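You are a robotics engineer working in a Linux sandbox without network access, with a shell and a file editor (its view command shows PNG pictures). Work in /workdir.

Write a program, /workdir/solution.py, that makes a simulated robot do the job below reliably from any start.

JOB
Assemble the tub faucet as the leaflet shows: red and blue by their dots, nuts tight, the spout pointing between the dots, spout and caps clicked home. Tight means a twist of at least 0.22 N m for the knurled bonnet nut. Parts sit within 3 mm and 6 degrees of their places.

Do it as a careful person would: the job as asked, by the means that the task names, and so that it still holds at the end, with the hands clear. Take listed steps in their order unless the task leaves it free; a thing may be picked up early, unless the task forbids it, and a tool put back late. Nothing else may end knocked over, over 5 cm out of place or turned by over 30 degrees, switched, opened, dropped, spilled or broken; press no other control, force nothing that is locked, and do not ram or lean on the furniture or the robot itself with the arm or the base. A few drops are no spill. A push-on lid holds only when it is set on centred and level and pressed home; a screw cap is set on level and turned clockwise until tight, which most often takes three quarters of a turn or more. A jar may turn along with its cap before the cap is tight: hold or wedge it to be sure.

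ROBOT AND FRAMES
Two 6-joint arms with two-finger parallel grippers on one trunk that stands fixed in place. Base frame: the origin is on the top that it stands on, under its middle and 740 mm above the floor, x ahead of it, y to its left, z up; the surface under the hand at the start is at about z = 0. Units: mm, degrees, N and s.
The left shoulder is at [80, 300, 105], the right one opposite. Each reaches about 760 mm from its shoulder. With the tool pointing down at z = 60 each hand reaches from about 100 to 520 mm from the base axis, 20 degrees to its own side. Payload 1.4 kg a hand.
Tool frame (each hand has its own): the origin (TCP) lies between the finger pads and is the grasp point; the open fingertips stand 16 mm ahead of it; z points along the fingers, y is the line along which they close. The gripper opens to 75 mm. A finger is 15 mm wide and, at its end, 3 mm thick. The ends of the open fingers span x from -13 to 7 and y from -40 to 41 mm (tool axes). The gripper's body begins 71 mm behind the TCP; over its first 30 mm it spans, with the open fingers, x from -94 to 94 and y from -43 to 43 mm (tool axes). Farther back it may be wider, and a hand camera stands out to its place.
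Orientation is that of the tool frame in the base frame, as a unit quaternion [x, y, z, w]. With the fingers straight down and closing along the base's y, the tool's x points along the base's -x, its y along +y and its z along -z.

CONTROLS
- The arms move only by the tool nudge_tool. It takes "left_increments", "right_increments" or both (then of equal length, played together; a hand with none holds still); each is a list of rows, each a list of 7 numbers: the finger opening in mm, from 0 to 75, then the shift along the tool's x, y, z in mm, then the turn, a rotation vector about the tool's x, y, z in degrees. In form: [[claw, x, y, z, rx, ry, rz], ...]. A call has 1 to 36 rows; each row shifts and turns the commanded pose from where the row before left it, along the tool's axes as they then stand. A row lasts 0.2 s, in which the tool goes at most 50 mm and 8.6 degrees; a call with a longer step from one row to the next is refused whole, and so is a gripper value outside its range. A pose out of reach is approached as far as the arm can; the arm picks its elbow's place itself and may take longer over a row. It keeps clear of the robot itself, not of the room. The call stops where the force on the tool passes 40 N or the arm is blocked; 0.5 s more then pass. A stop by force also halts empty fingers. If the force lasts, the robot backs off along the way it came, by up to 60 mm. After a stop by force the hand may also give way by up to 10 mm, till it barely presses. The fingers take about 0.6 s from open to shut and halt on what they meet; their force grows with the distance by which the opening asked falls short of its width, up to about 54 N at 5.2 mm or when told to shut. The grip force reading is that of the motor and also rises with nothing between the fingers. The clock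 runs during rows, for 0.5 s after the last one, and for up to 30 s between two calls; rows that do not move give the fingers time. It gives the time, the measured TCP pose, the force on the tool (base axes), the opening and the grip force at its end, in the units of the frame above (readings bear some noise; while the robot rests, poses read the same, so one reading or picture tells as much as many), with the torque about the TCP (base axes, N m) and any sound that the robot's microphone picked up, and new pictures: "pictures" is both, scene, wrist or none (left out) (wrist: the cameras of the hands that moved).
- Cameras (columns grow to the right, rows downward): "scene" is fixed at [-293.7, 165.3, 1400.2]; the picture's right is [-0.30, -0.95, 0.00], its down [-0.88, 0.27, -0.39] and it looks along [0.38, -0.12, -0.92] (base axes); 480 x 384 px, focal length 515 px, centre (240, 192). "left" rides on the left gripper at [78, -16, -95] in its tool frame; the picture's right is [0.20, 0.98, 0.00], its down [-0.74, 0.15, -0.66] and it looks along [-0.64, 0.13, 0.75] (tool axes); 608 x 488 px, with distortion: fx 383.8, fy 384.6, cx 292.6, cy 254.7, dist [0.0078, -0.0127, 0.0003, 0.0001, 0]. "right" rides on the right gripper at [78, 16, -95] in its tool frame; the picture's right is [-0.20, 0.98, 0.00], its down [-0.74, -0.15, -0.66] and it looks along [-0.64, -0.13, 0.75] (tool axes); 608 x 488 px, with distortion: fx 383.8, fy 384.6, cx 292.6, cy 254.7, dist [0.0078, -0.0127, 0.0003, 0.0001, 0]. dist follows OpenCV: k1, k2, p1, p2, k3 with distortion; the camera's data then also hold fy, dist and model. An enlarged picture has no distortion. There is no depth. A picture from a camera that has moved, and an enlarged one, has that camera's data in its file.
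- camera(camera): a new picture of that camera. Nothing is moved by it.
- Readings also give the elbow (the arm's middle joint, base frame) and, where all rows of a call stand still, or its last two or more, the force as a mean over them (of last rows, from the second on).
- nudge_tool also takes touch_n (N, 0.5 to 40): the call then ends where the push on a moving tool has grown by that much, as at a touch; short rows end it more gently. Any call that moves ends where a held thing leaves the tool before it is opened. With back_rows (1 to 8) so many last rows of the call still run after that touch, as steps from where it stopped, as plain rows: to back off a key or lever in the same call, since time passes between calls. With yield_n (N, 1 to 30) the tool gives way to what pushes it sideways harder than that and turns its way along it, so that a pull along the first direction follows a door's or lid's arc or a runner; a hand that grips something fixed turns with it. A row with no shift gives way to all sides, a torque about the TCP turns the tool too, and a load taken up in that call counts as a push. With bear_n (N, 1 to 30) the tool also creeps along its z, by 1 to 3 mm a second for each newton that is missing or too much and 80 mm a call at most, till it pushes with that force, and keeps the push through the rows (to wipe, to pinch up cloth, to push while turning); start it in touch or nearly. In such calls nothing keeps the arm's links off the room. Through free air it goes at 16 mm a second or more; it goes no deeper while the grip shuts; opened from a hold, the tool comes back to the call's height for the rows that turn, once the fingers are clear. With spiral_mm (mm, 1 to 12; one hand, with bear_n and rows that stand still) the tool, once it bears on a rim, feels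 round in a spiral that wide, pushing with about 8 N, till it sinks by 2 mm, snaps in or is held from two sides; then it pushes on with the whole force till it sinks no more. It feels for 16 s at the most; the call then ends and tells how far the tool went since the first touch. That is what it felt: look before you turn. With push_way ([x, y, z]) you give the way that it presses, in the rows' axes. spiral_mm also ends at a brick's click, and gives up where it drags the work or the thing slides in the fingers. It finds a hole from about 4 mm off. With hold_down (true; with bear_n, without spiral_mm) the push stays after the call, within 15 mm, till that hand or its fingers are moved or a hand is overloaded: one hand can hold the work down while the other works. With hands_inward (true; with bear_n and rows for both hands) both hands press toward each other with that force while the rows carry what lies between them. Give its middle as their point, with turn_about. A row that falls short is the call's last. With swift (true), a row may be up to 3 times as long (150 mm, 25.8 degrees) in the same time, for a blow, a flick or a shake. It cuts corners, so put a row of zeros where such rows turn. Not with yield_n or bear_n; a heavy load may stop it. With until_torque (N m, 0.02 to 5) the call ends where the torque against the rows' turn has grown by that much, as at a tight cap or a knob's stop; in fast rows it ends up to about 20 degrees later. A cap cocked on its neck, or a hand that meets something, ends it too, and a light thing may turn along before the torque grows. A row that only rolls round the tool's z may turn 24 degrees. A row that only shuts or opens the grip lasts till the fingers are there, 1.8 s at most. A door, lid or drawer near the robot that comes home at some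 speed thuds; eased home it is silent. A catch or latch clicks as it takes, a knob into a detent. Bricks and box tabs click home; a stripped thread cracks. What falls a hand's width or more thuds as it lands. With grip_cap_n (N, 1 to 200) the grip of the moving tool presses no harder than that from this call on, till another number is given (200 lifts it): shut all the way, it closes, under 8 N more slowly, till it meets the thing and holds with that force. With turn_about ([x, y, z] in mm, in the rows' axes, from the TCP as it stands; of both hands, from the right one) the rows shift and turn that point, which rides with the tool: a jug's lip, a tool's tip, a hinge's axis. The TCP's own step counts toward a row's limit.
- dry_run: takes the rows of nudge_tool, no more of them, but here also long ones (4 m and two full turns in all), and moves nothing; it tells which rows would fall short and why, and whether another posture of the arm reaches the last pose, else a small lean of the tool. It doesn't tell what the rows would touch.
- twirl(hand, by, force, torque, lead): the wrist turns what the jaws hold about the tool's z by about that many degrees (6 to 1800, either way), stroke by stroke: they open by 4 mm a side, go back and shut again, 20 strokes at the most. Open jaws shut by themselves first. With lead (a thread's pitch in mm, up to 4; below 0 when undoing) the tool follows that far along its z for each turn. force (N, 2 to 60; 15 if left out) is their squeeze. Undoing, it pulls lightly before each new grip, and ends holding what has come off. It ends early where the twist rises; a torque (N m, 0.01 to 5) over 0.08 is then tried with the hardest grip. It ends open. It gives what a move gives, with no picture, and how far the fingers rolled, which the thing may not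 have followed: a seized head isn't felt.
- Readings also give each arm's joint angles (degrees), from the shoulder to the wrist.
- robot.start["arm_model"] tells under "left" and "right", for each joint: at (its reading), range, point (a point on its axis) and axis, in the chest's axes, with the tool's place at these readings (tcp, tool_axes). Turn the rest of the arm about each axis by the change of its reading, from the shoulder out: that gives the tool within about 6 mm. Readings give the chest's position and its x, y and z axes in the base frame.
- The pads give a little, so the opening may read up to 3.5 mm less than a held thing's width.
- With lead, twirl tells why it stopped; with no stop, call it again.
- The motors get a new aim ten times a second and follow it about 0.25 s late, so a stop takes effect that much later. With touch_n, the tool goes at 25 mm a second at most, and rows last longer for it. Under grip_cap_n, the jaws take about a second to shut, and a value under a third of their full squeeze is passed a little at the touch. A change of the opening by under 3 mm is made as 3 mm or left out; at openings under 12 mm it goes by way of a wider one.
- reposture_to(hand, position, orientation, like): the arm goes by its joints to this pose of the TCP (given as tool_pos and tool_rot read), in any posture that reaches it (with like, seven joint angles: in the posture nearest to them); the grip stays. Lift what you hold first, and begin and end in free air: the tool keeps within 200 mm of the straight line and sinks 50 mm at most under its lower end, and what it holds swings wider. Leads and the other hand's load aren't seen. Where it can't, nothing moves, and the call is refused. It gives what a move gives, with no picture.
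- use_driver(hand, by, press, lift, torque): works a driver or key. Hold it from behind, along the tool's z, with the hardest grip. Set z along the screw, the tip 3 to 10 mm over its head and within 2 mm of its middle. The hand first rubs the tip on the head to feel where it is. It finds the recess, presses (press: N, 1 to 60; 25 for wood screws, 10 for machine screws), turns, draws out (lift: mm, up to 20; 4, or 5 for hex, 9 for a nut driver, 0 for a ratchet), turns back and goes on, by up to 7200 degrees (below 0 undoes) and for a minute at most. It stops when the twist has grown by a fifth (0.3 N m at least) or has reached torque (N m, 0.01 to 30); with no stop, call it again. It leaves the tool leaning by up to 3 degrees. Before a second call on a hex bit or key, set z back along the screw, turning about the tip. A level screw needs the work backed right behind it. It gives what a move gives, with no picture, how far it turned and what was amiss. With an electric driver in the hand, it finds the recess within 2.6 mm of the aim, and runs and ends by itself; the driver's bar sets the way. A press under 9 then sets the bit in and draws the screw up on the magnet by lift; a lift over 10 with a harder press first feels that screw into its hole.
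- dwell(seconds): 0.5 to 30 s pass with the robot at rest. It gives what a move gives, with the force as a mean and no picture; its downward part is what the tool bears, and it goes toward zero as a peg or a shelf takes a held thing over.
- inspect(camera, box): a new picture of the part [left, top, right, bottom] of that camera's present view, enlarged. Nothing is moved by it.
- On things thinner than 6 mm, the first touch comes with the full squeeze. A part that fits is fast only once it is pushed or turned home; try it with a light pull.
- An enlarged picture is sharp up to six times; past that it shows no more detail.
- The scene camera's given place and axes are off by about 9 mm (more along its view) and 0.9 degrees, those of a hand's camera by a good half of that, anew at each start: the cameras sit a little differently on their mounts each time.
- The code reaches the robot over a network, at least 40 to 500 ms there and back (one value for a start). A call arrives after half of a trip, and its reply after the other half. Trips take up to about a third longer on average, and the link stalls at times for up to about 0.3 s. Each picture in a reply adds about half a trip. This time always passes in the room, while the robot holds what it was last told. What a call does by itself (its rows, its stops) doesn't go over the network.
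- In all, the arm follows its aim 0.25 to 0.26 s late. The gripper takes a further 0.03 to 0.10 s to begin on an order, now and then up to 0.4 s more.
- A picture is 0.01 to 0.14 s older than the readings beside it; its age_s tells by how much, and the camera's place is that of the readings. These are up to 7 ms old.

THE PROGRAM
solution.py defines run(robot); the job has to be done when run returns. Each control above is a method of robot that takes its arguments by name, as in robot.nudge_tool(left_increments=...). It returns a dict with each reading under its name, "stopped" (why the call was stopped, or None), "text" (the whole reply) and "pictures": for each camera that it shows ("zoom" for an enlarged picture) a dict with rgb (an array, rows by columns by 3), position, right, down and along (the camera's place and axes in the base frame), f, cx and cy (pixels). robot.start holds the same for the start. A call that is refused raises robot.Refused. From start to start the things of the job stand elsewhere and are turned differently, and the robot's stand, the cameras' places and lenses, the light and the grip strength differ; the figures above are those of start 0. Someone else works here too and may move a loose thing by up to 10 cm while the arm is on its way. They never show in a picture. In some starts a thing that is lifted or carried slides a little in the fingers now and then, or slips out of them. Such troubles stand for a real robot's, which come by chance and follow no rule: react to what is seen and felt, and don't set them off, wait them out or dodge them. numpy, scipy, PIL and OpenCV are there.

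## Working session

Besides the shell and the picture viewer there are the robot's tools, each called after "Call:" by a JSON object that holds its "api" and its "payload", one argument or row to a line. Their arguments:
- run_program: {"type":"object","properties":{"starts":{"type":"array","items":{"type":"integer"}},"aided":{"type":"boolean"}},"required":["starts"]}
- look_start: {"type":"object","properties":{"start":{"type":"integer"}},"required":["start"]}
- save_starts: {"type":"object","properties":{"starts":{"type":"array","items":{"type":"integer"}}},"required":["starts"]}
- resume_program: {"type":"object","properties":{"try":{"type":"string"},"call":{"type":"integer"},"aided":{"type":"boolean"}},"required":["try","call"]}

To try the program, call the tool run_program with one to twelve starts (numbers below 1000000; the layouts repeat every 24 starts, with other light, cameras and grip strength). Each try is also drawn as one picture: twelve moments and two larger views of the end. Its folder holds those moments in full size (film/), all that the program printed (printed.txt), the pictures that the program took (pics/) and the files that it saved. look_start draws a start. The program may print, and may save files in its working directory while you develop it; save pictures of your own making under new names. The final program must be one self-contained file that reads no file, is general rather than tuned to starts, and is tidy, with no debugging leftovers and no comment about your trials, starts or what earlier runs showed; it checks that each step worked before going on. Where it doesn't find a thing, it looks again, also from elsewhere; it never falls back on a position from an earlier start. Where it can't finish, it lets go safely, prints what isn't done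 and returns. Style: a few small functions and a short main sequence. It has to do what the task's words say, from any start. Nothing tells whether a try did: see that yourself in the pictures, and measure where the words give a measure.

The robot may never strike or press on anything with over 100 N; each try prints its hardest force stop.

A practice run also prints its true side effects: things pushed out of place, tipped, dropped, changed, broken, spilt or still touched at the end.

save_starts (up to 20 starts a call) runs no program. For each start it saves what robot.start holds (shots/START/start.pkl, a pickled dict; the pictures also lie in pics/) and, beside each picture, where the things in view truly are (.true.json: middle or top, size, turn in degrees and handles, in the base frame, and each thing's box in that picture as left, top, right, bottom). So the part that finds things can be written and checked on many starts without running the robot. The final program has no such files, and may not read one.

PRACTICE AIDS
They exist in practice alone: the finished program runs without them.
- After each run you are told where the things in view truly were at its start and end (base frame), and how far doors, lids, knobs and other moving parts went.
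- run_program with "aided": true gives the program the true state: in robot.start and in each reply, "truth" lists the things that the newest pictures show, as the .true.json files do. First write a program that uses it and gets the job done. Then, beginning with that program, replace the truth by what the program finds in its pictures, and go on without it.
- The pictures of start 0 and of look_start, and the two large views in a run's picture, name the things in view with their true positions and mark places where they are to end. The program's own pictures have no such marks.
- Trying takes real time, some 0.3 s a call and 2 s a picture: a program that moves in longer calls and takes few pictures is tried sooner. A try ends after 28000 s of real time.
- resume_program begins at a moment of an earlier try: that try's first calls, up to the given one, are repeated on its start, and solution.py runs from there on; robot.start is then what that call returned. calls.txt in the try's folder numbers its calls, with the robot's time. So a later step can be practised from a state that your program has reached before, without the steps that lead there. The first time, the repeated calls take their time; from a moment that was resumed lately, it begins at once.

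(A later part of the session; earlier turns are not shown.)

```bash
cd /workdir && cat src/35_find.py src/40_room.py src/45_plan.py
```

```text
# ---------------------------------------------------------------- finding the things

CELL = 3.0
TABLE = np.stack(np.meshgrid(np.arange(-30, 900, CELL), np.arange(-810, 810, CELL), indexing="ij"), -1)
HUES = ("green", "red", "blue", "warm", "grey", "dark")
CHROME = ("grey", "dark", "warm")
# For each round part: its radius, its height, the height at which it is looked for, and its hues.
KINDS = {"cartridge": (11, 81, 18, ()), "nut": (20, 22, 18, ("warm",)), "cover": (26, 41, 39, CHROME),
         "knob": (22.5, 36, 18, ("grey",)), "cap": (9, 14, 9, ()), "flange": (27, 11, 9, CHROME),
         "button": (8.5, 17, 9, ("dark",))}


class Thing:
    """A thing of the job; its pose is that of the middle of its underside."""

    def __init__(self, kind, colour=None):
        self.kind, self.colour, self.shape = kind, colour, SHAPES[kind]
        self.name = f"{colour} {kind}" if colour else kind
        self.pose, self.fitted = None, False
        if kind in KINDS:
            self.radius, self.height, self.level, hues_of_kind = KINDS[kind]
            self.hues = hues_of_kind or (colour,)


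def tints(rgb):
    """Redness, blueness and brightness, as logarithms."""
    logs = np.log(np.asarray(rgb, np.float32) + 6)
    return logs - logs[..., 1:2] * np.float32([1, 0, 1])


def table_tint(views):
    """The commonest colour at the table's height."""
    spots = np.insert(TABLE[40:200:6, 100:440:6], 2, 0.0, -1)
    seen = np.vstack([tints(view.sample(pixels)[view.shows(pixels)]) for view in views for pixels in [view.project(spots)]])
    tint = np.median(seen, 0)
    for reach in (0.3, 0.15, 0.08):
        tint = np.median(seen[norm((seen - tint)[:, ::2], axis=1) < reach], 0)
    return tint


def hues(view):
    """For each pixel, the number of its hue, counted from 1; 0 where the hand is."""
    red, bright, blue = np.moveaxis(tints(cv2.GaussianBlur(view.rgb, (0, 0), 0.7)) - view.arm.tint, -1, 0)
    tests = [~view.room, (red > 0.75) & (blue > -0.25), (blue > 0.55) & (red < 0.15), (blue < -0.22) | (red - blue > 0.22),
             (red + blue > 0.16) & (bright < -0.45), red + blue > 0.16]
    return np.select(tests, [0, 2, 3, 4, 6, 5], 1).astype(np.uint8)


def hue_shares(views, height):
    """For each cell of a level plane, the share of the views that see each hue there."""
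    votes = np.zeros((len(HUES) + 1,) + TABLE.shape[:2], np.float32)
    for view in views:
        cells = np.array([[0, CELL, TABLE[0, 0, 0]], [CELL, 0, TABLE[0, 0, 1]], [0, 0, height], [0, 0, 1]])
        warp = view.lens @ (inv(view.pose) @ cells)[:3]
        seen = cv2.warpPerspective(view.hues, warp, TABLE.shape[1::-1], flags=cv2.INTER_NEAREST | cv2.WARP_INVERSE_MAP)
        depth = warp[2, 0] * np.arange(TABLE.shape[1]) + warp[2, 1] * np.arange(TABLE.shape[0])[:, None] + warp[2, 2]
        weight = (depth > 50) * (300 / np.maximum(depth, 200)) ** 2
        for hue in range(1, len(votes)):
            votes[hue] += weight * (seen == hue)
    return dict(zip(HUES, votes[1:] / (votes.sum(0) + 0.05)))


def nearest_views(views, place, count=7):
    showing = [view for view in views if view.shows(view.project(place))]
    return sorted(showing, key=lambda view: norm(view.eye - place))[:count]


def hue_match(thing, pose, views):
    """The share of the part's surface that has the right hue in the views."""
    shape, right, seen = thing.shape[::3], 0, 3
    if thing.hues == CHROME:
        shape = shape[shape[:, 2] > thing.height - 4]
    allowed = np.tile(np.isin(("hand",) + HUES, thing.hues), (len(shape), 1))
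    if thing.kind == "cartridge":
        allowed[shape[:, 2] > 26] = np.isin(("hand",) + HUES, "warm")
    for view in views:
        pixels = view.project(apply(pose, shape[:, :3]))
        facing = (unit(apply(inv(pose), view.eye) - shape[:, :3]) * shape[:, 9:12]).sum(1) > 0.3
        shown = np.flatnonzero(facing & view.shows(pixels))
        column, row = pixels[shown].round().astype(int).T
        right, seen = right + allowed[shown, view.hues[row, column]].sum(), seen + len(shown)
    return right / seen


def peaks(score, count, least):
    spots = np.argwhere((score == ndimage.maximum_filter(score, 9)) & (score > least))
    return sorted(map(tuple, spots), key=lambda spot: -score[spot])[:count]


def contrast(inner, outer, inside, around):
    """How much of one map lies inside a stencil, times how much of another lies around it."""
    means = [cv2.filter2D(share, -1, np.float32(area / area.sum())) for share, area in ((inner, inside), (outer, around))]
    return means[0] * means[1]


def stencil(reach):
    steps = np.arange(-int(reach / CELL), int(reach / CELL) + 1) * CELL
    return np.stack(np.meshgrid(steps, steps, indexing="ij"), -1)


def lying(thing, place, heading):
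    """The pose of a part on its side, with the middle of its thick end at this place."""
    return shift((*place[:2], thing.radius)) @ spin(2, heading) @ spin(1, 90) @ shift((0, 0, -min(thing.height, 25) / 2))


def settle(thing, pose, views, reaches=(6.0, 4.0, 2.5, 1.5, 1.0)):
    """Fits a thing that rests on the table; returns how well it fits, and its pose."""
    place = apply(pose, (0, 0, 10))
    turns = thing.kind not in KINDS or pose[2, 2] < 0.5
    pose, agreement = fit(thing.shape, pose, views, (6, 6, 0.8, 0, 0, 4 * turns), reaches, shift(place))
    return rating(agreement) * (hue_match(thing, pose, views) if thing.kind in KINDS else 1), pose


def sightings(thing, shares, views, allowed):
    """The places where a round part may be, each as (how well it fits, pose)."""
    share = sum(shares[thing.level][hue] for hue in thing.hues)
    far = norm(stencil(thing.radius + 14), axis=-1)
    score = contrast(share, shares[thing.level]["green"] + 0.3 * (1 - share), far < thing.radius - 2, far > thing.radius + 3)
    found = []
    for spot in peaks(score * allowed, 7, 0.2):
        poses, near = [shift((*TABLE[spot], 0))], nearest_views(views, np.r_[TABLE[spot], thing.level])
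        if thing.kind == "cartridge":
            sideways = [lying(thing, TABLE[spot], heading) for heading in range(0, 360, 8)]
            poses.append(max(sideways, key=lambda pose: hue_match(thing, pose, near[:4])))
        found += [settle(thing, pose, near) for pose in poses]
    return found


def find_board(thing, size, shares, views, allowed):
    """The pose of the plate or of the spout's holder: a warm rectangle with the table around it."""
    cells, found = stencil(norm(size) / 2 + 20), []
    for heading in range(0, 180, 5):
        beyond = (abs(cells @ spin(2, heading)[:2, :2]) - np.array(size) / 2).max(-1)
        score = contrast(shares["warm"] * allowed, 1 - 0.7 * shares["warm"] * allowed - 0.3 * shares["grey"], beyond < 0, abs(beyond - 10) < 8)
        found.append((score.max(), heading, TABLE[np.unravel_index(score.argmax(), score.shape)]))
    _, heading, place = max(found, key=lambda entry: entry[0])
    near = nearest_views(views, np.r_[place, 30], 10)
    poses = [shift((*place, 0)) @ spin(2, heading + turn) for turn in range(0, 360, 180 if size[0] > 2 * size[1] else 90)]
    return [settle(thing, pose, near, (12, 9, 6, 4, 2.5, 1.5, 1.0)) for pose in poses]


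def outside(pose, size, margin):
    return (abs((TABLE - pose[:2, 3]) @ pose[:2, :2]) - np.array(size) / 2).max(-1) > margin
# ---------------------------------------------------------------- the room that the arms move in


def block(pose, size, radius=0.0):
    """A box that stands on a pose, with its sides padded by a radius."""
    return inv(pose @ shift((0, 0, size[2] / 2))), np.array(size) / 2, radius


def drum(pose, radius, height):
    return block(pose, (0, 0, height), radius)


def on_arch(bend):
    return shift((0, -68.7, 34.3)) @ spin(0, bend) @ shift((0, 69.2, 0))


def solids(thing):
    pose = thing.pose
    if thing.kind == "plate":
        valves = [drum(pose @ shift((*at, 0)), 15.6, RIM) for at in VALVES.values()]
        return valves + [block(pose, (360, 110, DECK)), drum(pose @ shift((*POST, 0)), 10, POST_TOP)]
    if thing.kind == "holder":
        return [block(pose, (190, 175, BOARD)), block(pose @ shift((0, -70, 0)), (56, 34, 87))]
    if thing.kind == "spout":
        ribbon = [block(pose @ on_arch(bend) @ shift((0, 0, -16)), (38, 19 - bend / 19, 32)) for bend in range(15, 150, 24)]
        return ribbon + [drum(pose, 20, 37), drum(pose @ shift((*PIN, 105)), 3, 16)]
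    if thing.kind == "cartridge":
        return [drum(pose, 11, 25), drum(pose, 4, 81)]
    return [drum(pose, thing.radius, thing.height)]


FOOTINGS = [drum(np.eye(4), 50, 900)] + [part for base in BASE.values() for part in
                                         (drum(shift(base), 45, 150), block(shift(base), (74, 204, 10)))]
# Balls round the arm: the link that carries each, its place there and its radius.
LIMBS = ((2, (0, 0, -130), 42), (2, (0, 0, 0), 50), (3, (0, 0, -190), 45), (3, (0, 0, -125), 42), (3, (0, 0, -60), 42),
         (3, (0, 0, 0), 48), (4, (0, 0, 0), 40), (4, (-60, 0, 0), 40))
HOUSING = np.array([(-44, 0, -95, 32), (-44, 0, -130, 32), (0, 0, -120, 16), (40, 0, -120, 16), (85, 0, -103, 30)], float)


def hand_balls(opening):
    """Points on the fingers and balls round the gripper and its camera, as rows of a place and a radius."""
    points = [(x, y, -64, 4) for x in np.linspace(-90, 3, 5) for y in np.linspace(-40, 40, 5)]
    for z, rear in ((16, -3), (8, -8), (-2, -14), (-14, -25), (-28, -40), (-40, -66), (-52, -94)):
        across = np.linspace(rear, 7, int((7 - rear) / 22) + 2)
        points += [(x, side * (opening / 2 + y), z, 0) for x in across for side in (-1, 1) for y in (0, 9.5 - 0.41 * z)]
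    return np.vstack([points, HOUSING])


def distance(solid, points):
    frame, half, radius = solid
    x, y, z = np.moveaxis(abs(apply(frame, points)) - half, -1, 0)
    flat = np.hypot(np.maximum(x, 0), np.maximum(y, 0)) + np.minimum(np.maximum(x, y), 0) - radius
    return np.hypot(np.maximum(flat, 0), np.maximum(z, 0)) + np.minimum(np.maximum(flat, z), 0)


def arm_balls(arm, q, balls):
    """Where the balls of the hand, then those of the arm, are in these postures; their radii; the upper arm."""
    frames = [arm.footing @ frame for frame in chain(arm.hand, q + arm.offsets + FLEX * gravity_torque(arm.hand, q))]
    limbs = [apply(frames[link], [place]) for link, place, _ in LIMBS]
    radii = np.r_[balls[:, 3], [radius for _, _, radius in LIMBS]]
    return np.concatenate([apply(frames[6], balls[:, :3])] + limbs, -2), radii, drum(frames[2] @ shift((0, 0, -264)), 42, 264)


def clearance(arm, q, balls, blocks, most=30.0):
    """How far the arm keeps off the table, the blocks and itself in each of these postures."""
    points, radii, upper_arm = arm_balls(arm, q, balls)
    gaps = np.minimum(points[..., 2], most + radii)
    gaps[:, :len(balls)] = np.minimum(gaps[:, :len(balls)], distance(upper_arm, points[:, :len(balls)]))
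    low, high = points.min(0) - radii[:, None] - most, points.max(0) + radii[:, None] + most
    for solid in blocks:
        near = distance(solid, (low + high) / 2) < norm(high - low, axis=1) / 2
        if near.any():
            gaps[:, near] = np.minimum(gaps[:, near], distance(solid, points[:, near]))
    return (gaps - radii).min(1)


def arm_blocks(arm):
    points, radii, _ = arm_balls(arm, arm.q, np.array([(-35, 0, -30, 55), (-44, 0, -85, 70), (70, 0, -108, 45)], float))
    return [drum(shift(point - radius * UP), radius + 10, 2 * radius) for point, radius in zip(points, radii)]


def stopovers(arm, ends):
    """Postures that may serve on a way between two others: above and behind both ends, and at random between them."""
    poses = arm.pose_at(ends)
    nodes = [arm.joints_for(lifted) for rise in (30, 60, 100) for lifted in
             (shift(rise * UP) @ poses, poses @ shift(-rise * UP), shift(rise * UP) @ poses @ spin(1, -rise / 4))]
    nodes += [ends + np.array(way) * rise for rise in (8, 18, 32) for way in ((0, -1, 0, 0, 0, 0), (0, -1, 0.7, 0, 0, 0))]
    dice = np.random.default_rng(int(abs(ends).sum() * 1000))
    between = ends[0] + dice.uniform(-0.2, 1.2, (150, 1)) * (ends[1] - ends[0]) + [0, -16, -3, -4, 0, 0]
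    nodes = np.vstack(nodes + [between + dice.normal(size=(150, 6)) * [14, 12, 14, 14, 10, 25]])
    return nodes[slack(nodes) > 0]


def shortest(nodes, passable):
    """The shortest chain of passable legs from the first node to the second, or None."""
    lengths, checked = norm((nodes[:, None] - nodes) * [1, 1, 1, 0.5, 0.4, 0.2], axis=2) + 12, set()
    for _ in range(300):
        far, before = dijkstra(lengths, indices=0, return_predecessors=True)
        if np.isinf(far[1]):
            return None
        legs = [(before[1], 1)]
        while legs[0][0]:
            legs.insert(0, (before[legs[0][0]], legs[0][0]))
        for leg in legs:
            if leg not in checked and not passable(*nodes[list(leg)]):
                lengths[leg] = lengths[leg[::-1]] = 0
                break
            checked.add(leg)
        else:
            return [nodes[end] for _, end in legs]


def route(arm, goal, balls, blocks):
    """Postures by way of which the arm gets to a goal; it keeps the further off things the further it is from both ends."""
    ends = np.array([arm.q, goal])
    room, places = clearance(arm, ends, balls, blocks) - 2.5, forward(arm.hand, ends)[:, :3, 3]

    def free(q):
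        away = norm(forward(arm.hand, q)[:, None, :3, 3] - places, axis=2)
        return clearance(arm, q, balls, blocks) > np.minimum((room + growth * np.maximum(away - grace, 0)).min(1), margin)

    def passable(start, end):
        return free(np.linspace(start, end, 3 * arm.count(start, end) + 4)).all()

    for margin, growth, grace in ((24, 0.25, 0), (20, 0.25, 55), (10, 0.1, 90)):
        if passable(*ends):
            return [goal]
        nodes = stopovers(arm, ends)
        way = shortest(np.vstack([ends, nodes[free(nodes)][:60]]), passable)
        if way:
            return way
    raise Trouble(f"the {arm.hand} arm finds no free way")
# ---------------------------------------------------------------- choosing arm and grip

# For each loose part: its width in the fingers, the height at which it is held, and how far that lies from their tips.
HOLDS = {"cartridge": (8, 44, 6), "nut": (40, 13, 8), "cover": (48, 22, 8), "knob": (44, 19, 11), "cap": (18, 6.5, 4),
         "flange": (54, 6, 4), "button": (17, 8, 5), "spout": (40, 22, 10)}
LEANS = np.array([0, 8, 16, 24, 32, 42, 54, 66, -10, -20, -32, -45, -58.0])
HEADINGS = spin(2, np.arange(0, 360, 12.0))
SPOTS = np.array(list(itertools.product(range(170, 480, 20), range(-260, 261, 20), [0.0])))


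def gap_for(thing):
    return min(75.0, HOLDS[thing.kind][0] + 24.0)


def grips(thing):
    """The ways to hold a part as tool poses in its frame, and their costs; within a row only the heading differs."""
    width, height, tips = HOLDS[thing.kind]
    leaning, costs = spin(1, 180 - LEANS) @ shift((-2, 0, tips - 16)), (LEANS / 20) ** 2
    if thing.kind == "spout":
        places = [shift(height * UP) @ heading for heading in HEADINGS]
        places += [shift(on_arch(bend)[:3, 3]) @ spin(2, side) for bend in (25, 55, 90, 120) for side in (90, 270)]
        poses = (np.array(places)[:, None] @ leaning).reshape(-1, 4, 4)
        costs = (costs / 2 + np.array([abs(place[1, 3]) / 5 + 2 * abs(place[0, 0]) for place in places])[:, None]).ravel()
        balls = hand_balls(width + 8)
        gaps = [distance(solid, apply(thing.pose @ poses, balls[:, :3])) - balls[:, 3] for solid in solids(thing)]
        free = np.min(gaps, (0, 2)) > 2.5
        return poses[free, None], costs[free]
    lowest = 2 + tips * np.cos(np.radians(LEANS)) + 5 * np.sin(np.radians(abs(LEANS)))
    heights = np.maximum(height + (thing.kind == "cartridge") * 28 * (abs(LEANS) > 40), lowest)
    return HEADINGS @ (shift(heights[:, None] * UP) @ leaning)[:, None], costs * (1 + 3 * (lowest > height + 1.5))


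def effort(arm, poses, rise, opening, blocks):
    """What it costs the arm to come straight down to each pose from this far above; infinite where it can't."""
    q = arm.joints_for(shift(np.array([0, 8, (8 + rise) / 2, rise])[:, None] * UP)[:, None] @ poses.reshape(-1, 4, 4))
    room, costs = slack(q).min(0), np.full(q.shape[1], np.inf)
    can = room > 0.5
    if can.any():
        gaps = clearance(arm, q[:, can].reshape(-1, 6), hand_balls(opening), blocks, 14.0).reshape(4, -1)
        gap = np.minimum(gaps[0] + 8, gaps[1:].min(0))
        strain = np.maximum(45 - q[0, can, 2], 0) / 8 + np.maximum(q[0, can, 2] - 135, 0) / 5 + (q[0, can, 5] / 110) ** 2
        costs[can] = np.maximum(10 - gap, 0) ** 2 / 3 + np.maximum(8 - room[can], 0) ** 2 / 8 + strain
        costs[np.flatnonzero(can)[(gaps[0] < 0.3) | (gap < 1.5)]] = np.inf
    return costs.reshape(poses.shape[:-2])


def rise_over(thing):
    """How far the hand rises from its hold until the fingers are above the part."""
    return {"cartridge": 60.0, "spout": 70.0}.get(thing.kind, 50.0)


def free_spots(blocks, count=6):
    """Bare places on the table that lie well for both arms."""
    gap = np.min([distance(solid, SPOTS + z * UP) for solid in blocks for z in (5, 60)], 0)
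    far = np.max([norm(SPOTS - base, axis=1) for base in BASE.values()], 0)
    chosen = []
    for k in np.argsort(np.maximum(far - 420, 0) + 3 * np.maximum(85 - gap, 0)):
        if gap[k] > 45 and all(norm(SPOTS[k] - spot) > 50 for spot in chosen) and len(chosen) < count:
            chosen.append(SPOTS[k])
    return shift(np.reshape(chosen, (-1, 3)))


def plan(arms, thing, goal, rise, blocks):
    """Which arm takes a part and how, and whether it must set it down on the way; blocks leave the part itself out."""
    poses, costs = grips(thing)

    def efforts(pose, lift, around):
        return np.array([effort(arm, pose @ poses, lift, gap_for(thing), around) for arm in arms])

    taking = efforts(thing.pose, rise_over(thing), blocks + solids(thing))
    first, last = taking.min(2) + costs, efforts(goal, rise, blocks).min(2)
    options = [(first + last, 0.0, None)]
    if (first + last).min() > 12 and thing.kind != "spout":
        for spot in free_spots(blocks + solids(thing)):
            there = efforts(spot, rise_over(thing), blocks).min(2)
            options.append((first + there, (there + costs + last).min() + 7, spot))
    total, extra, spot = min(options, key=lambda option: option[0].min() + option[1])
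    if np.isinf(total.min() + extra):
        raise Trouble(f"neither arm can bring the {thing.name} to its place")
    hand, row = np.unravel_index(total.argmin(), total.shape)
    return arms[hand], poses[row, taking[hand, row].argmin()], spot, total.min() + extra
```

```bash
cd /workdir && cat src/50_moves.py src/60_hands.py src/70_job.py
```

```text
# ---------------------------------------------------------------- moving soft joints with friction

FRICTION = np.array([0.52, 0.47, 0.42, 1.0, 1.2, 0.92])  # degrees by which a moving joint trails its aim
LOADED = np.array([0.0, 0.135, 0.13, 0.55, 0.3, 0.0])  # and more for each N m that it bears
SAG = np.array([0.0, 0.022, 0.045, -0.08, 0.0, 0.0])  # degrees by which it hangs below its aim for each N m
STIFFNESS = np.radians([80, 80, 80, 10, 10, 10])  # N m for each degree
SUBSETS = np.array(list(itertools.product((0, 1), repeat=6)))


def drag(arm, q, way):
    """By how much the aim must lead the joints if they are to move this way."""
    load = gravity_torque(arm.hand, q)
    return way * (FRICTION + LOADED * abs(load)) - SAG * load


def follow(arm, path, **options):
    steps = np.diff(np.vstack([arm.q, path]), axis=0)
    way = np.clip(steps / 0.02, -1, 1) * (abs(path - arm.q).max(0) > 0.1)
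    aims = path + drag(arm, path, way)
    play({arm: arm.through(aims) + [aims[-1]]}, **options)


def ease(arm, aim, rows=3):
    rows = max(rows, arm.count(arm.aim, aim))
    play({arm: list(np.linspace(arm.aim, aim, rows + 1)[1:]) + [aim]})


def glide(arm, pose, pace=6.0):
    """Moves the TCP along a straight line, by about so many millimetres in a row and slower at the end."""
    start = arm.tcp()
    step = step_between(start, pose)
    shares = np.linspace(0, 1, int(max(norm(step[:3]), 3 * norm(step[3:])) / pace) + 4)[1:]
    path = arm.joints_for(np.array([start @ twist(step * share) for share in 1 - (1 - shares) ** 1.4]))
    if slack(path).min() < -22:
        raise Trouble(f"a place is out of the {arm.hand} arm's reach")
    follow(arm, path)


def creep(arm, pose, point, height=1.0):
    """Takes one small step that brings a point of the tool to where this pose puts it; False if none would help.

    Each joint that moves adds an error of its own, so the fewest and finest joints that will do are chosen."""
    now = arm.tcp()
    weights = np.array([2.0, 2.0, 1 / height, 60, 60, 30])
    miss = np.r_[apply(pose, point) - apply(now, point), Rotation.from_matrix(pose[:3, :3] @ now[:3, :3].T).as_rotvec()] * weights
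    slopes = np.radians(jacobian(arm.hand, arm.q, apply(now, point))) * weights[:, None]
    steps = np.linalg.pinv(slopes * SUBSETS[:, None], 1e-6) @ miss * SUBSETS
    lead, wanted = arm.aim - arm.q, drag(arm, arm.q, np.sign(steps))
    ready = lead * np.sign(steps) > 0.7 * abs(wanted)
    errors = SUBSETS * (np.where(ready, 0.11, 0.17) + 0.1 * abs(steps)) * norm(slopes, axis=0)
    best = (norm(miss - steps @ slopes.T, axis=1) ** 2 + norm(errors, axis=1) ** 2 + 0.3 * SUBSETS.sum(1)).argmin()
    if best:
        ease(arm, np.where(SUBSETS[best], arm.q + steps[best] + np.where(ready[best], lead, 0.88 * wanted[best]), arm.aim))
    return best > 0


def trim(arm, pose, point, height=1.0, steps=6):
    for _ in range(steps):
        if not creep(arm, pose, point, height):
            break


def bear(arm, pose, point, force=0.0, moment=0.0):
    """Aims beyond a pose, so that the tool pushes down (N) and twists clockwise (N m) at a point once it is there."""
    q = arm.joints_for(pose)
    slopes = jacobian(arm.hand, q, apply(pose, point))
    torque = -force / 1000 * slopes[2] - moment * slopes[5]
    ease(arm, q + torque / STIFFNESS + drag(arm, q, np.clip((q - arm.q) / 0.2, -1, 1)), 6)


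def relax(arm):
    ease(arm, arm.q + drag(arm, arm.q, 0))


def grip(arm, opening, **options):
    arm.opening = opening
    play({arm: [arm.aim] * 3}, **options)


def travel(arm, goal, blocks):
    """Takes the hand and its load through free air to a posture."""
    balls = hand_balls(max(arm.opening, arm.width))
    if arm.held:
        points = apply(arm.held.hold, arm.held.shape[::len(arm.held.shape) // 60, :3])
        balls = np.vstack([balls, np.insert(points, 3, 0.0, 1)])
    path = [arm.q]
    for end in route(arm, goal, balls, blocks + arm_blocks(arm.other)):
        shares = np.linspace(0, np.pi, int(1.7 * arm.count(path[-1], end)) + 4)[1:, None]
        path += list(path[-1] + (end - path[-1]) * (1 - np.cos(shares)) / 2)
    follow(arm, np.array(path[1:]))
    if abs(arm.q - goal).max() > 2.0:
        arm.resync(goal)
# ---------------------------------------------------------------- taking and placing

PARKED = np.array([-32.0, -32, 92, 75, 0, 0])


class Bench:
    """What is known of the table, and the two arms that work on it."""

    def __init__(self, robot):
        self.arms = [Arm(robot, hand) for hand in BASE]
        self.arms[0].other, self.arms[1].other = self.arms[::-1]
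        self.calibration = Calibration(self.arms)
        self.things = [Thing(kind, colour) for kind in ("cartridge", "nut", "cover", "knob", "cap") for colour in VALVES]
        self.things += [Thing(kind) for kind in ("flange", "spout", "button", "holder", "plate")]
        self.plate, self.fixed = self.things[-1], list(FOOTINGS)

    def thing(self, kind, colour=None):
        return next(thing for thing in self.things if (thing.kind, thing.colour) == (kind, colour))

    def blocks(self, without=None):
        return self.fixed + [solid for thing in self.things if thing is not without and thing.pose is not None
                             for solid in solids(thing)]


def park(bench, arm):
    posture = PARKED * MIRROR[arm.hand]
    if abs(arm.q - posture).max() > 4:
        travel(arm, posture, bench.blocks())


def go(bench, arm, pose):
    park(bench, arm.other)
    travel(arm, arm.joints_for(pose), bench.blocks())


def look(arm):
    view = arm.view(arm.robot.camera(camera=arm.hand)["pictures"][arm.hand])
    view.hues = hues(view)
    return view


def study_plate(bench, arm, count=5):
    """Looks at the plate from close by, in postures that differ as much as they can."""
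    places = shift(apply(bench.plate.pose, [(x, 0, z) for x in (-115, 0, 115) for z in (115, 150)]))
    poses = (places[:, None, None] @ HEADINGS[::2, None] @ spin(1, [190, 175, 160, 140])).reshape(-1, 4, 4)
    poses = poses[effort(arm, poses, 10, 60, bench.blocks()) < 2.5]
    postures, chosen = arm.joints_for(poses) * [1, 1, 1, 1, 1, 0.4], [0]
    while len(poses) and len(chosen) <= count:
        chosen.append(norm(postures[:, None] - postures[chosen], axis=2).min(1).argmax())
    for k in sorted(set(chosen[1:]), key=lambda k: postures[k, 5]):
        go(bench, arm, poses[k])
        bench.calibration.add(look(arm))


def see_hold(arm, view):
    """Measures how the part lies in the fingers, where it may have slid or turned."""
    thing, room = arm.held, view.room
    view.room, pose, found = hand_mask(view, 3, loaded=False), view.tcp @ thing.hold, []
    for drop, tilt in itertools.product((0, 5, 10, 15), (0, -10, 10)):
        guess = shift(-drop * UP) @ view.tcp @ spin(1, tilt) @ thing.hold
        pose, agreement = fit(thing.shape, guess, [view], (2.5, 1.5, 2.5, 1, 3, 1), (4, 2.5, 1.5, 1, 0.7), view.tcp)
        found.append((rating(agreement) * (1.1 if drop == tilt == 0 else 1.0), inv(view.tcp) @ pose))
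    rated, thing.hold = max(found, key=lambda entry: entry[0])
    view.load = apply(thing.hold, thing.shape[:, :3])
    view.room = hand_mask(view, 3)
    return rated


def check_hold(arm):
    if arm.width < HOLDS[arm.held.kind][0] - 5:
        thing, arm.held = arm.held, None
        raise Trouble(f"the {thing.name} is not in the fingers")


def take(bench, arm, thing, way):
    """Picks a part up with this grip."""
    above = shift(rise_over(thing) * UP)
    arm.opening = gap_for(thing)
    go(bench, arm, above @ thing.pose @ way)
    rated, thing.pose = settle(thing, thing.pose, [look(arm)])
    if rated < 0.15:
        raise Trouble(f"the {thing.name} is no longer where it was")
    pose, tips = thing.pose @ way, (2, 0, 10)
    glide(arm, shift(2 * UP) @ pose)
    trim(arm, pose, tips, 0.6)
    grip(arm, 0.0)
    thing.hold, thing.pose, arm.held = inv(arm.tcp()) @ thing.pose, None, thing
    check_hold(arm)
    glide(arm, above @ arm.tcp(), 8)
    see_hold(arm, look(arm))


def best_seat(bench, arm, goal, rise):
    """The held part's pose at a goal, with the heading that suits the arm."""
    thing = arm.held
    seats = goal @ (HEADINGS[:1] if thing.kind == "spout" else HEADINGS)
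    return seats[effort(arm, seats @ inv(thing.hold), rise, gap_for(thing), bench.blocks()).argmin()]


def let_go(arm, pose):
    thing = arm.held
    relax(arm)
    grip(arm, gap_for(thing))
    thing.pose, arm.held = pose, None
    glide(arm, shift(25 * UP) @ arm.tcp())


def fetch(bench, thing, goal, rise):
    """Gets a part into the hand that can bring it to its goal; returns that arm."""
    for _ in range(3):
        arm, way, spot, _ = plan(bench.arms, thing, goal, rise, bench.blocks(thing))
        take(bench, arm, thing, way)
        if spot is None:
            return arm
        seat = best_seat(bench, arm, spot, rise_over(thing))
        go(bench, arm, shift(rise_over(thing) * UP) @ seat @ inv(thing.hold))
        see_hold(arm, look(arm))
        glide(arm, shift(-UP) @ seat @ inv(thing.hold))
        let_go(arm, seat)
# ---------------------------------------------------------------- putting the parts on

# For each part: the height of its seat and of its peg's top, how deep in the part the peg meets its hole, and the pushes (N).
FITS = {"cartridge": (50, RIM, 0, (8, 14, 20, 26)), "nut": (62, 131, 17, (5,)), "cover": (DECK, 131, 38, (6,)),
        "knob": (87, 131, 0, (8, 14, 20, 26, 32)), "cap": (123, 131, 0, (8, 14, 20, 26, 32)), "flange": (DECK, POST_TOP, 0, (6,)),
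        "spout": (57, POST_TOP, 0, (8, 14, 20, 26, 32)), "button": (167, 177.5, 0, (8, 14, 20, 26, 32))}
TRIES = ((0, 0), (2.5, 0), (-2.5, 0), (0, 2.5), (0, -2.5), (5, 0), (-5, 0), (3, 3), (-3, -3), (3, -3), (-3, 3))


def goal_of(bench, thing):
    at = VALVES.get(thing.colour, np.add(POST, PIN) if thing.kind == "button" else POST)
    return bench.plate.pose @ shift((*at, FITS[thing.kind][0]))


def peg_of(bench, thing):
    """The edges of what a part goes on, in the frame of the part's seat."""
    def above(kind, foot, lowest):
        shape = SHAPES[kind] + np.r_[0, 0, foot, np.zeros(11)]
        return shape[shape[:, 2] > lowest]

    if thing.kind == "button":
        shape = above("spout", 57, 150) - np.r_[PIN, np.zeros(12)]
    elif thing.kind in ("flange", "spout"):
        shape = post((0, 0))
    elif thing.kind == "cartridge":
        shape = valve((0, 0))
    else:
        shape = above("cartridge", 50, {"nut": RIM, "cover": 80, "knob": 87, "cap": 123}[thing.kind])
    return shape - np.r_[0, 0, FITS[thing.kind][0], np.zeros(11)]


def sight(bench, arm, seat, rise):
    """Holds the part where the camera sees it and its peg; returns the seat as seen and the level way to the camera."""
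    thing = arm.held
    toward = (seat @ inv(thing.hold) @ arm.mount - seat)[:3, 3]
    ahead = unit(toward * [1, 1, 0])
    back = max(0.0, HOLDS[thing.kind][0] / 2 + 18 - 20 * (toward @ ahead) / max(toward[2], 1.0))
    go(bench, arm, shift(rise * UP - back * ahead) @ seat @ inv(thing.hold))
    check_hold(arm)
    view = look(arm)
    see_hold(arm, view)
    wobble = 2.5 * (thing.kind == "nut")
    seen, agreement = fit(peg_of(bench, thing), seat, [view], (2, 2, 0.7, wobble, wobble, 0), (4, 2.5, 1.5, 1, 0.7))
    top = (0, 0, FITS[thing.kind][1] - FITS[thing.kind][0])
    return shift((apply(seen, top) - apply(seat, top)) * [1, 1, 0]) @ seat, ahead


def height_over(arm, seat):
    return (arm.tcp() @ arm.held.hold)[2, 3] - seat[2, 3]


def enter(arm, seat, entry):
    """Tries to bring the held part onto its peg; True if it sank past the height at which it meets the peg."""
    thing = arm.held
    mouth = apply(thing.hold, (0, 0, FITS[thing.kind][2]))
    poses = [shift(z * UP) @ seat @ inv(thing.hold) for z in (height_over(arm, seat), entry + 5, entry + 3.5, entry - 1, entry - 6)]
    if poses[0][2, 3] > poses[1][2, 3] + 8:
        glide(arm, poses[0])
    glide(arm, poses[1])
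    trim(arm, poses[2], mouth, 1.5)
    for pose in poses[3:]:
        creep(arm, pose, mouth)
    if height_over(arm, seat) > entry - 3:
        bear(arm, poses[3], mouth, 7)
    return height_over(arm, seat) < entry - 1.5


def push_home(arm, seat):
    thing, clicks = arm.held, arm.clicks
    mouth, forces = apply(thing.hold, (0, 0, FITS[thing.kind][2])), FITS[thing.kind][3]
    if len(forces) == 1:
        glide(arm, seat @ inv(thing.hold), 4)
    for force in forces:
        for _ in range(8):
            before = height_over(arm, seat)
            bear(arm, shift(max(0.0, before - 2) * UP) @ seat @ inv(thing.hold), mouth, force)
            if arm.clicks > clicks:
                return True
            if before - height_over(arm, seat) < 1.5:
                break
    return height_over(arm, seat) < 3


def put_on(bench, thing):
    low, top, depth, _ = FITS[thing.kind]
    goal, rise, entry = goal_of(bench, thing), top - low + 20, top - low - depth
    arm = fetch(bench, thing, goal, rise)
    seat, ahead = sight(bench, arm, best_seat(bench, arm, goal, rise), rise)
    for forth, aside in TRIES:
        tried = shift(forth * ahead + aside * np.cross(UP, ahead)) @ seat
        if enter(arm, tried, entry):
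            push_home(arm, tried)
            if height_over(arm, tried) < entry - 2.5:
                break
        glide(arm, shift((entry + 8) * UP) @ tried @ inv(thing.hold))
        check_hold(arm)
        see_hold(arm, look(arm))
    else:
        raise Trouble(f"the {thing.name} does not go onto its peg")
    let_go(arm, goal)
    return arm


def stroke_for(bench, nut):
    """The arm and the tool poses, in clockwise order, of the longest turn that can be given to the nut."""
    poses, costs = grips(nut)
    found = []
    for arm in bench.arms:
        free = effort(arm, nut.pose @ poses, 12, 58, bench.blocks()) < 11
        for row, first in zip(*np.nonzero(free & ~np.roll(free, -1, 1))):
            order = (first - np.arange(len(HEADINGS))) % len(HEADINGS)
            count = free[row, order].argmin()
            found.append((min(count, 15) - 3 * costs[row], arm, poses[row, first], 12.0 * (min(count, 15) - 1)))
    return max(found, key=lambda entry: entry[0])[1:]


def tighten(bench, nut):
    arm, way, span = stroke_for(bench, nut)
    middle, arm.opening, total = apply(inv(way), (0, 0, HOLDS["nut"][1])), 58.0, 0

    def turned(angle):
        return shift((*nut.pose[:2, 3], max(62 - total / 240, 58) - 62 + nut.pose[2, 3])) @ inv(shift(nut.pose[:3, 3])) @ nut.pose @ spin(2, -angle) @ way

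    go(bench, arm, shift(12 * UP) @ turned(0))
    glide(arm, turned(0))
    tight = False
    while total < 2000 and not tight:
        trim(arm, turned(0), middle, 1.0, 2)
        grip(arm, 0.0)
        try:
            follow(arm, arm.joints_for(turned(np.arange(0, span + 1, 5.0)[1:])), until_torque=0.25)
        except Stopped:
            tight = EXPERIMENT(arm, middle)
        total += span
        relax(arm)
        grip(arm, 58.0)
        if not tight:
            back = step_between(turned(0), arm.tcp())
            follow(arm, arm.joints_for(turned(np.linspace(norm(back[3:]), 0, int(norm(back[3:]) / 7) + 2)[1:])))
    glide(arm, shift(15 * UP) @ arm.tcp())
```

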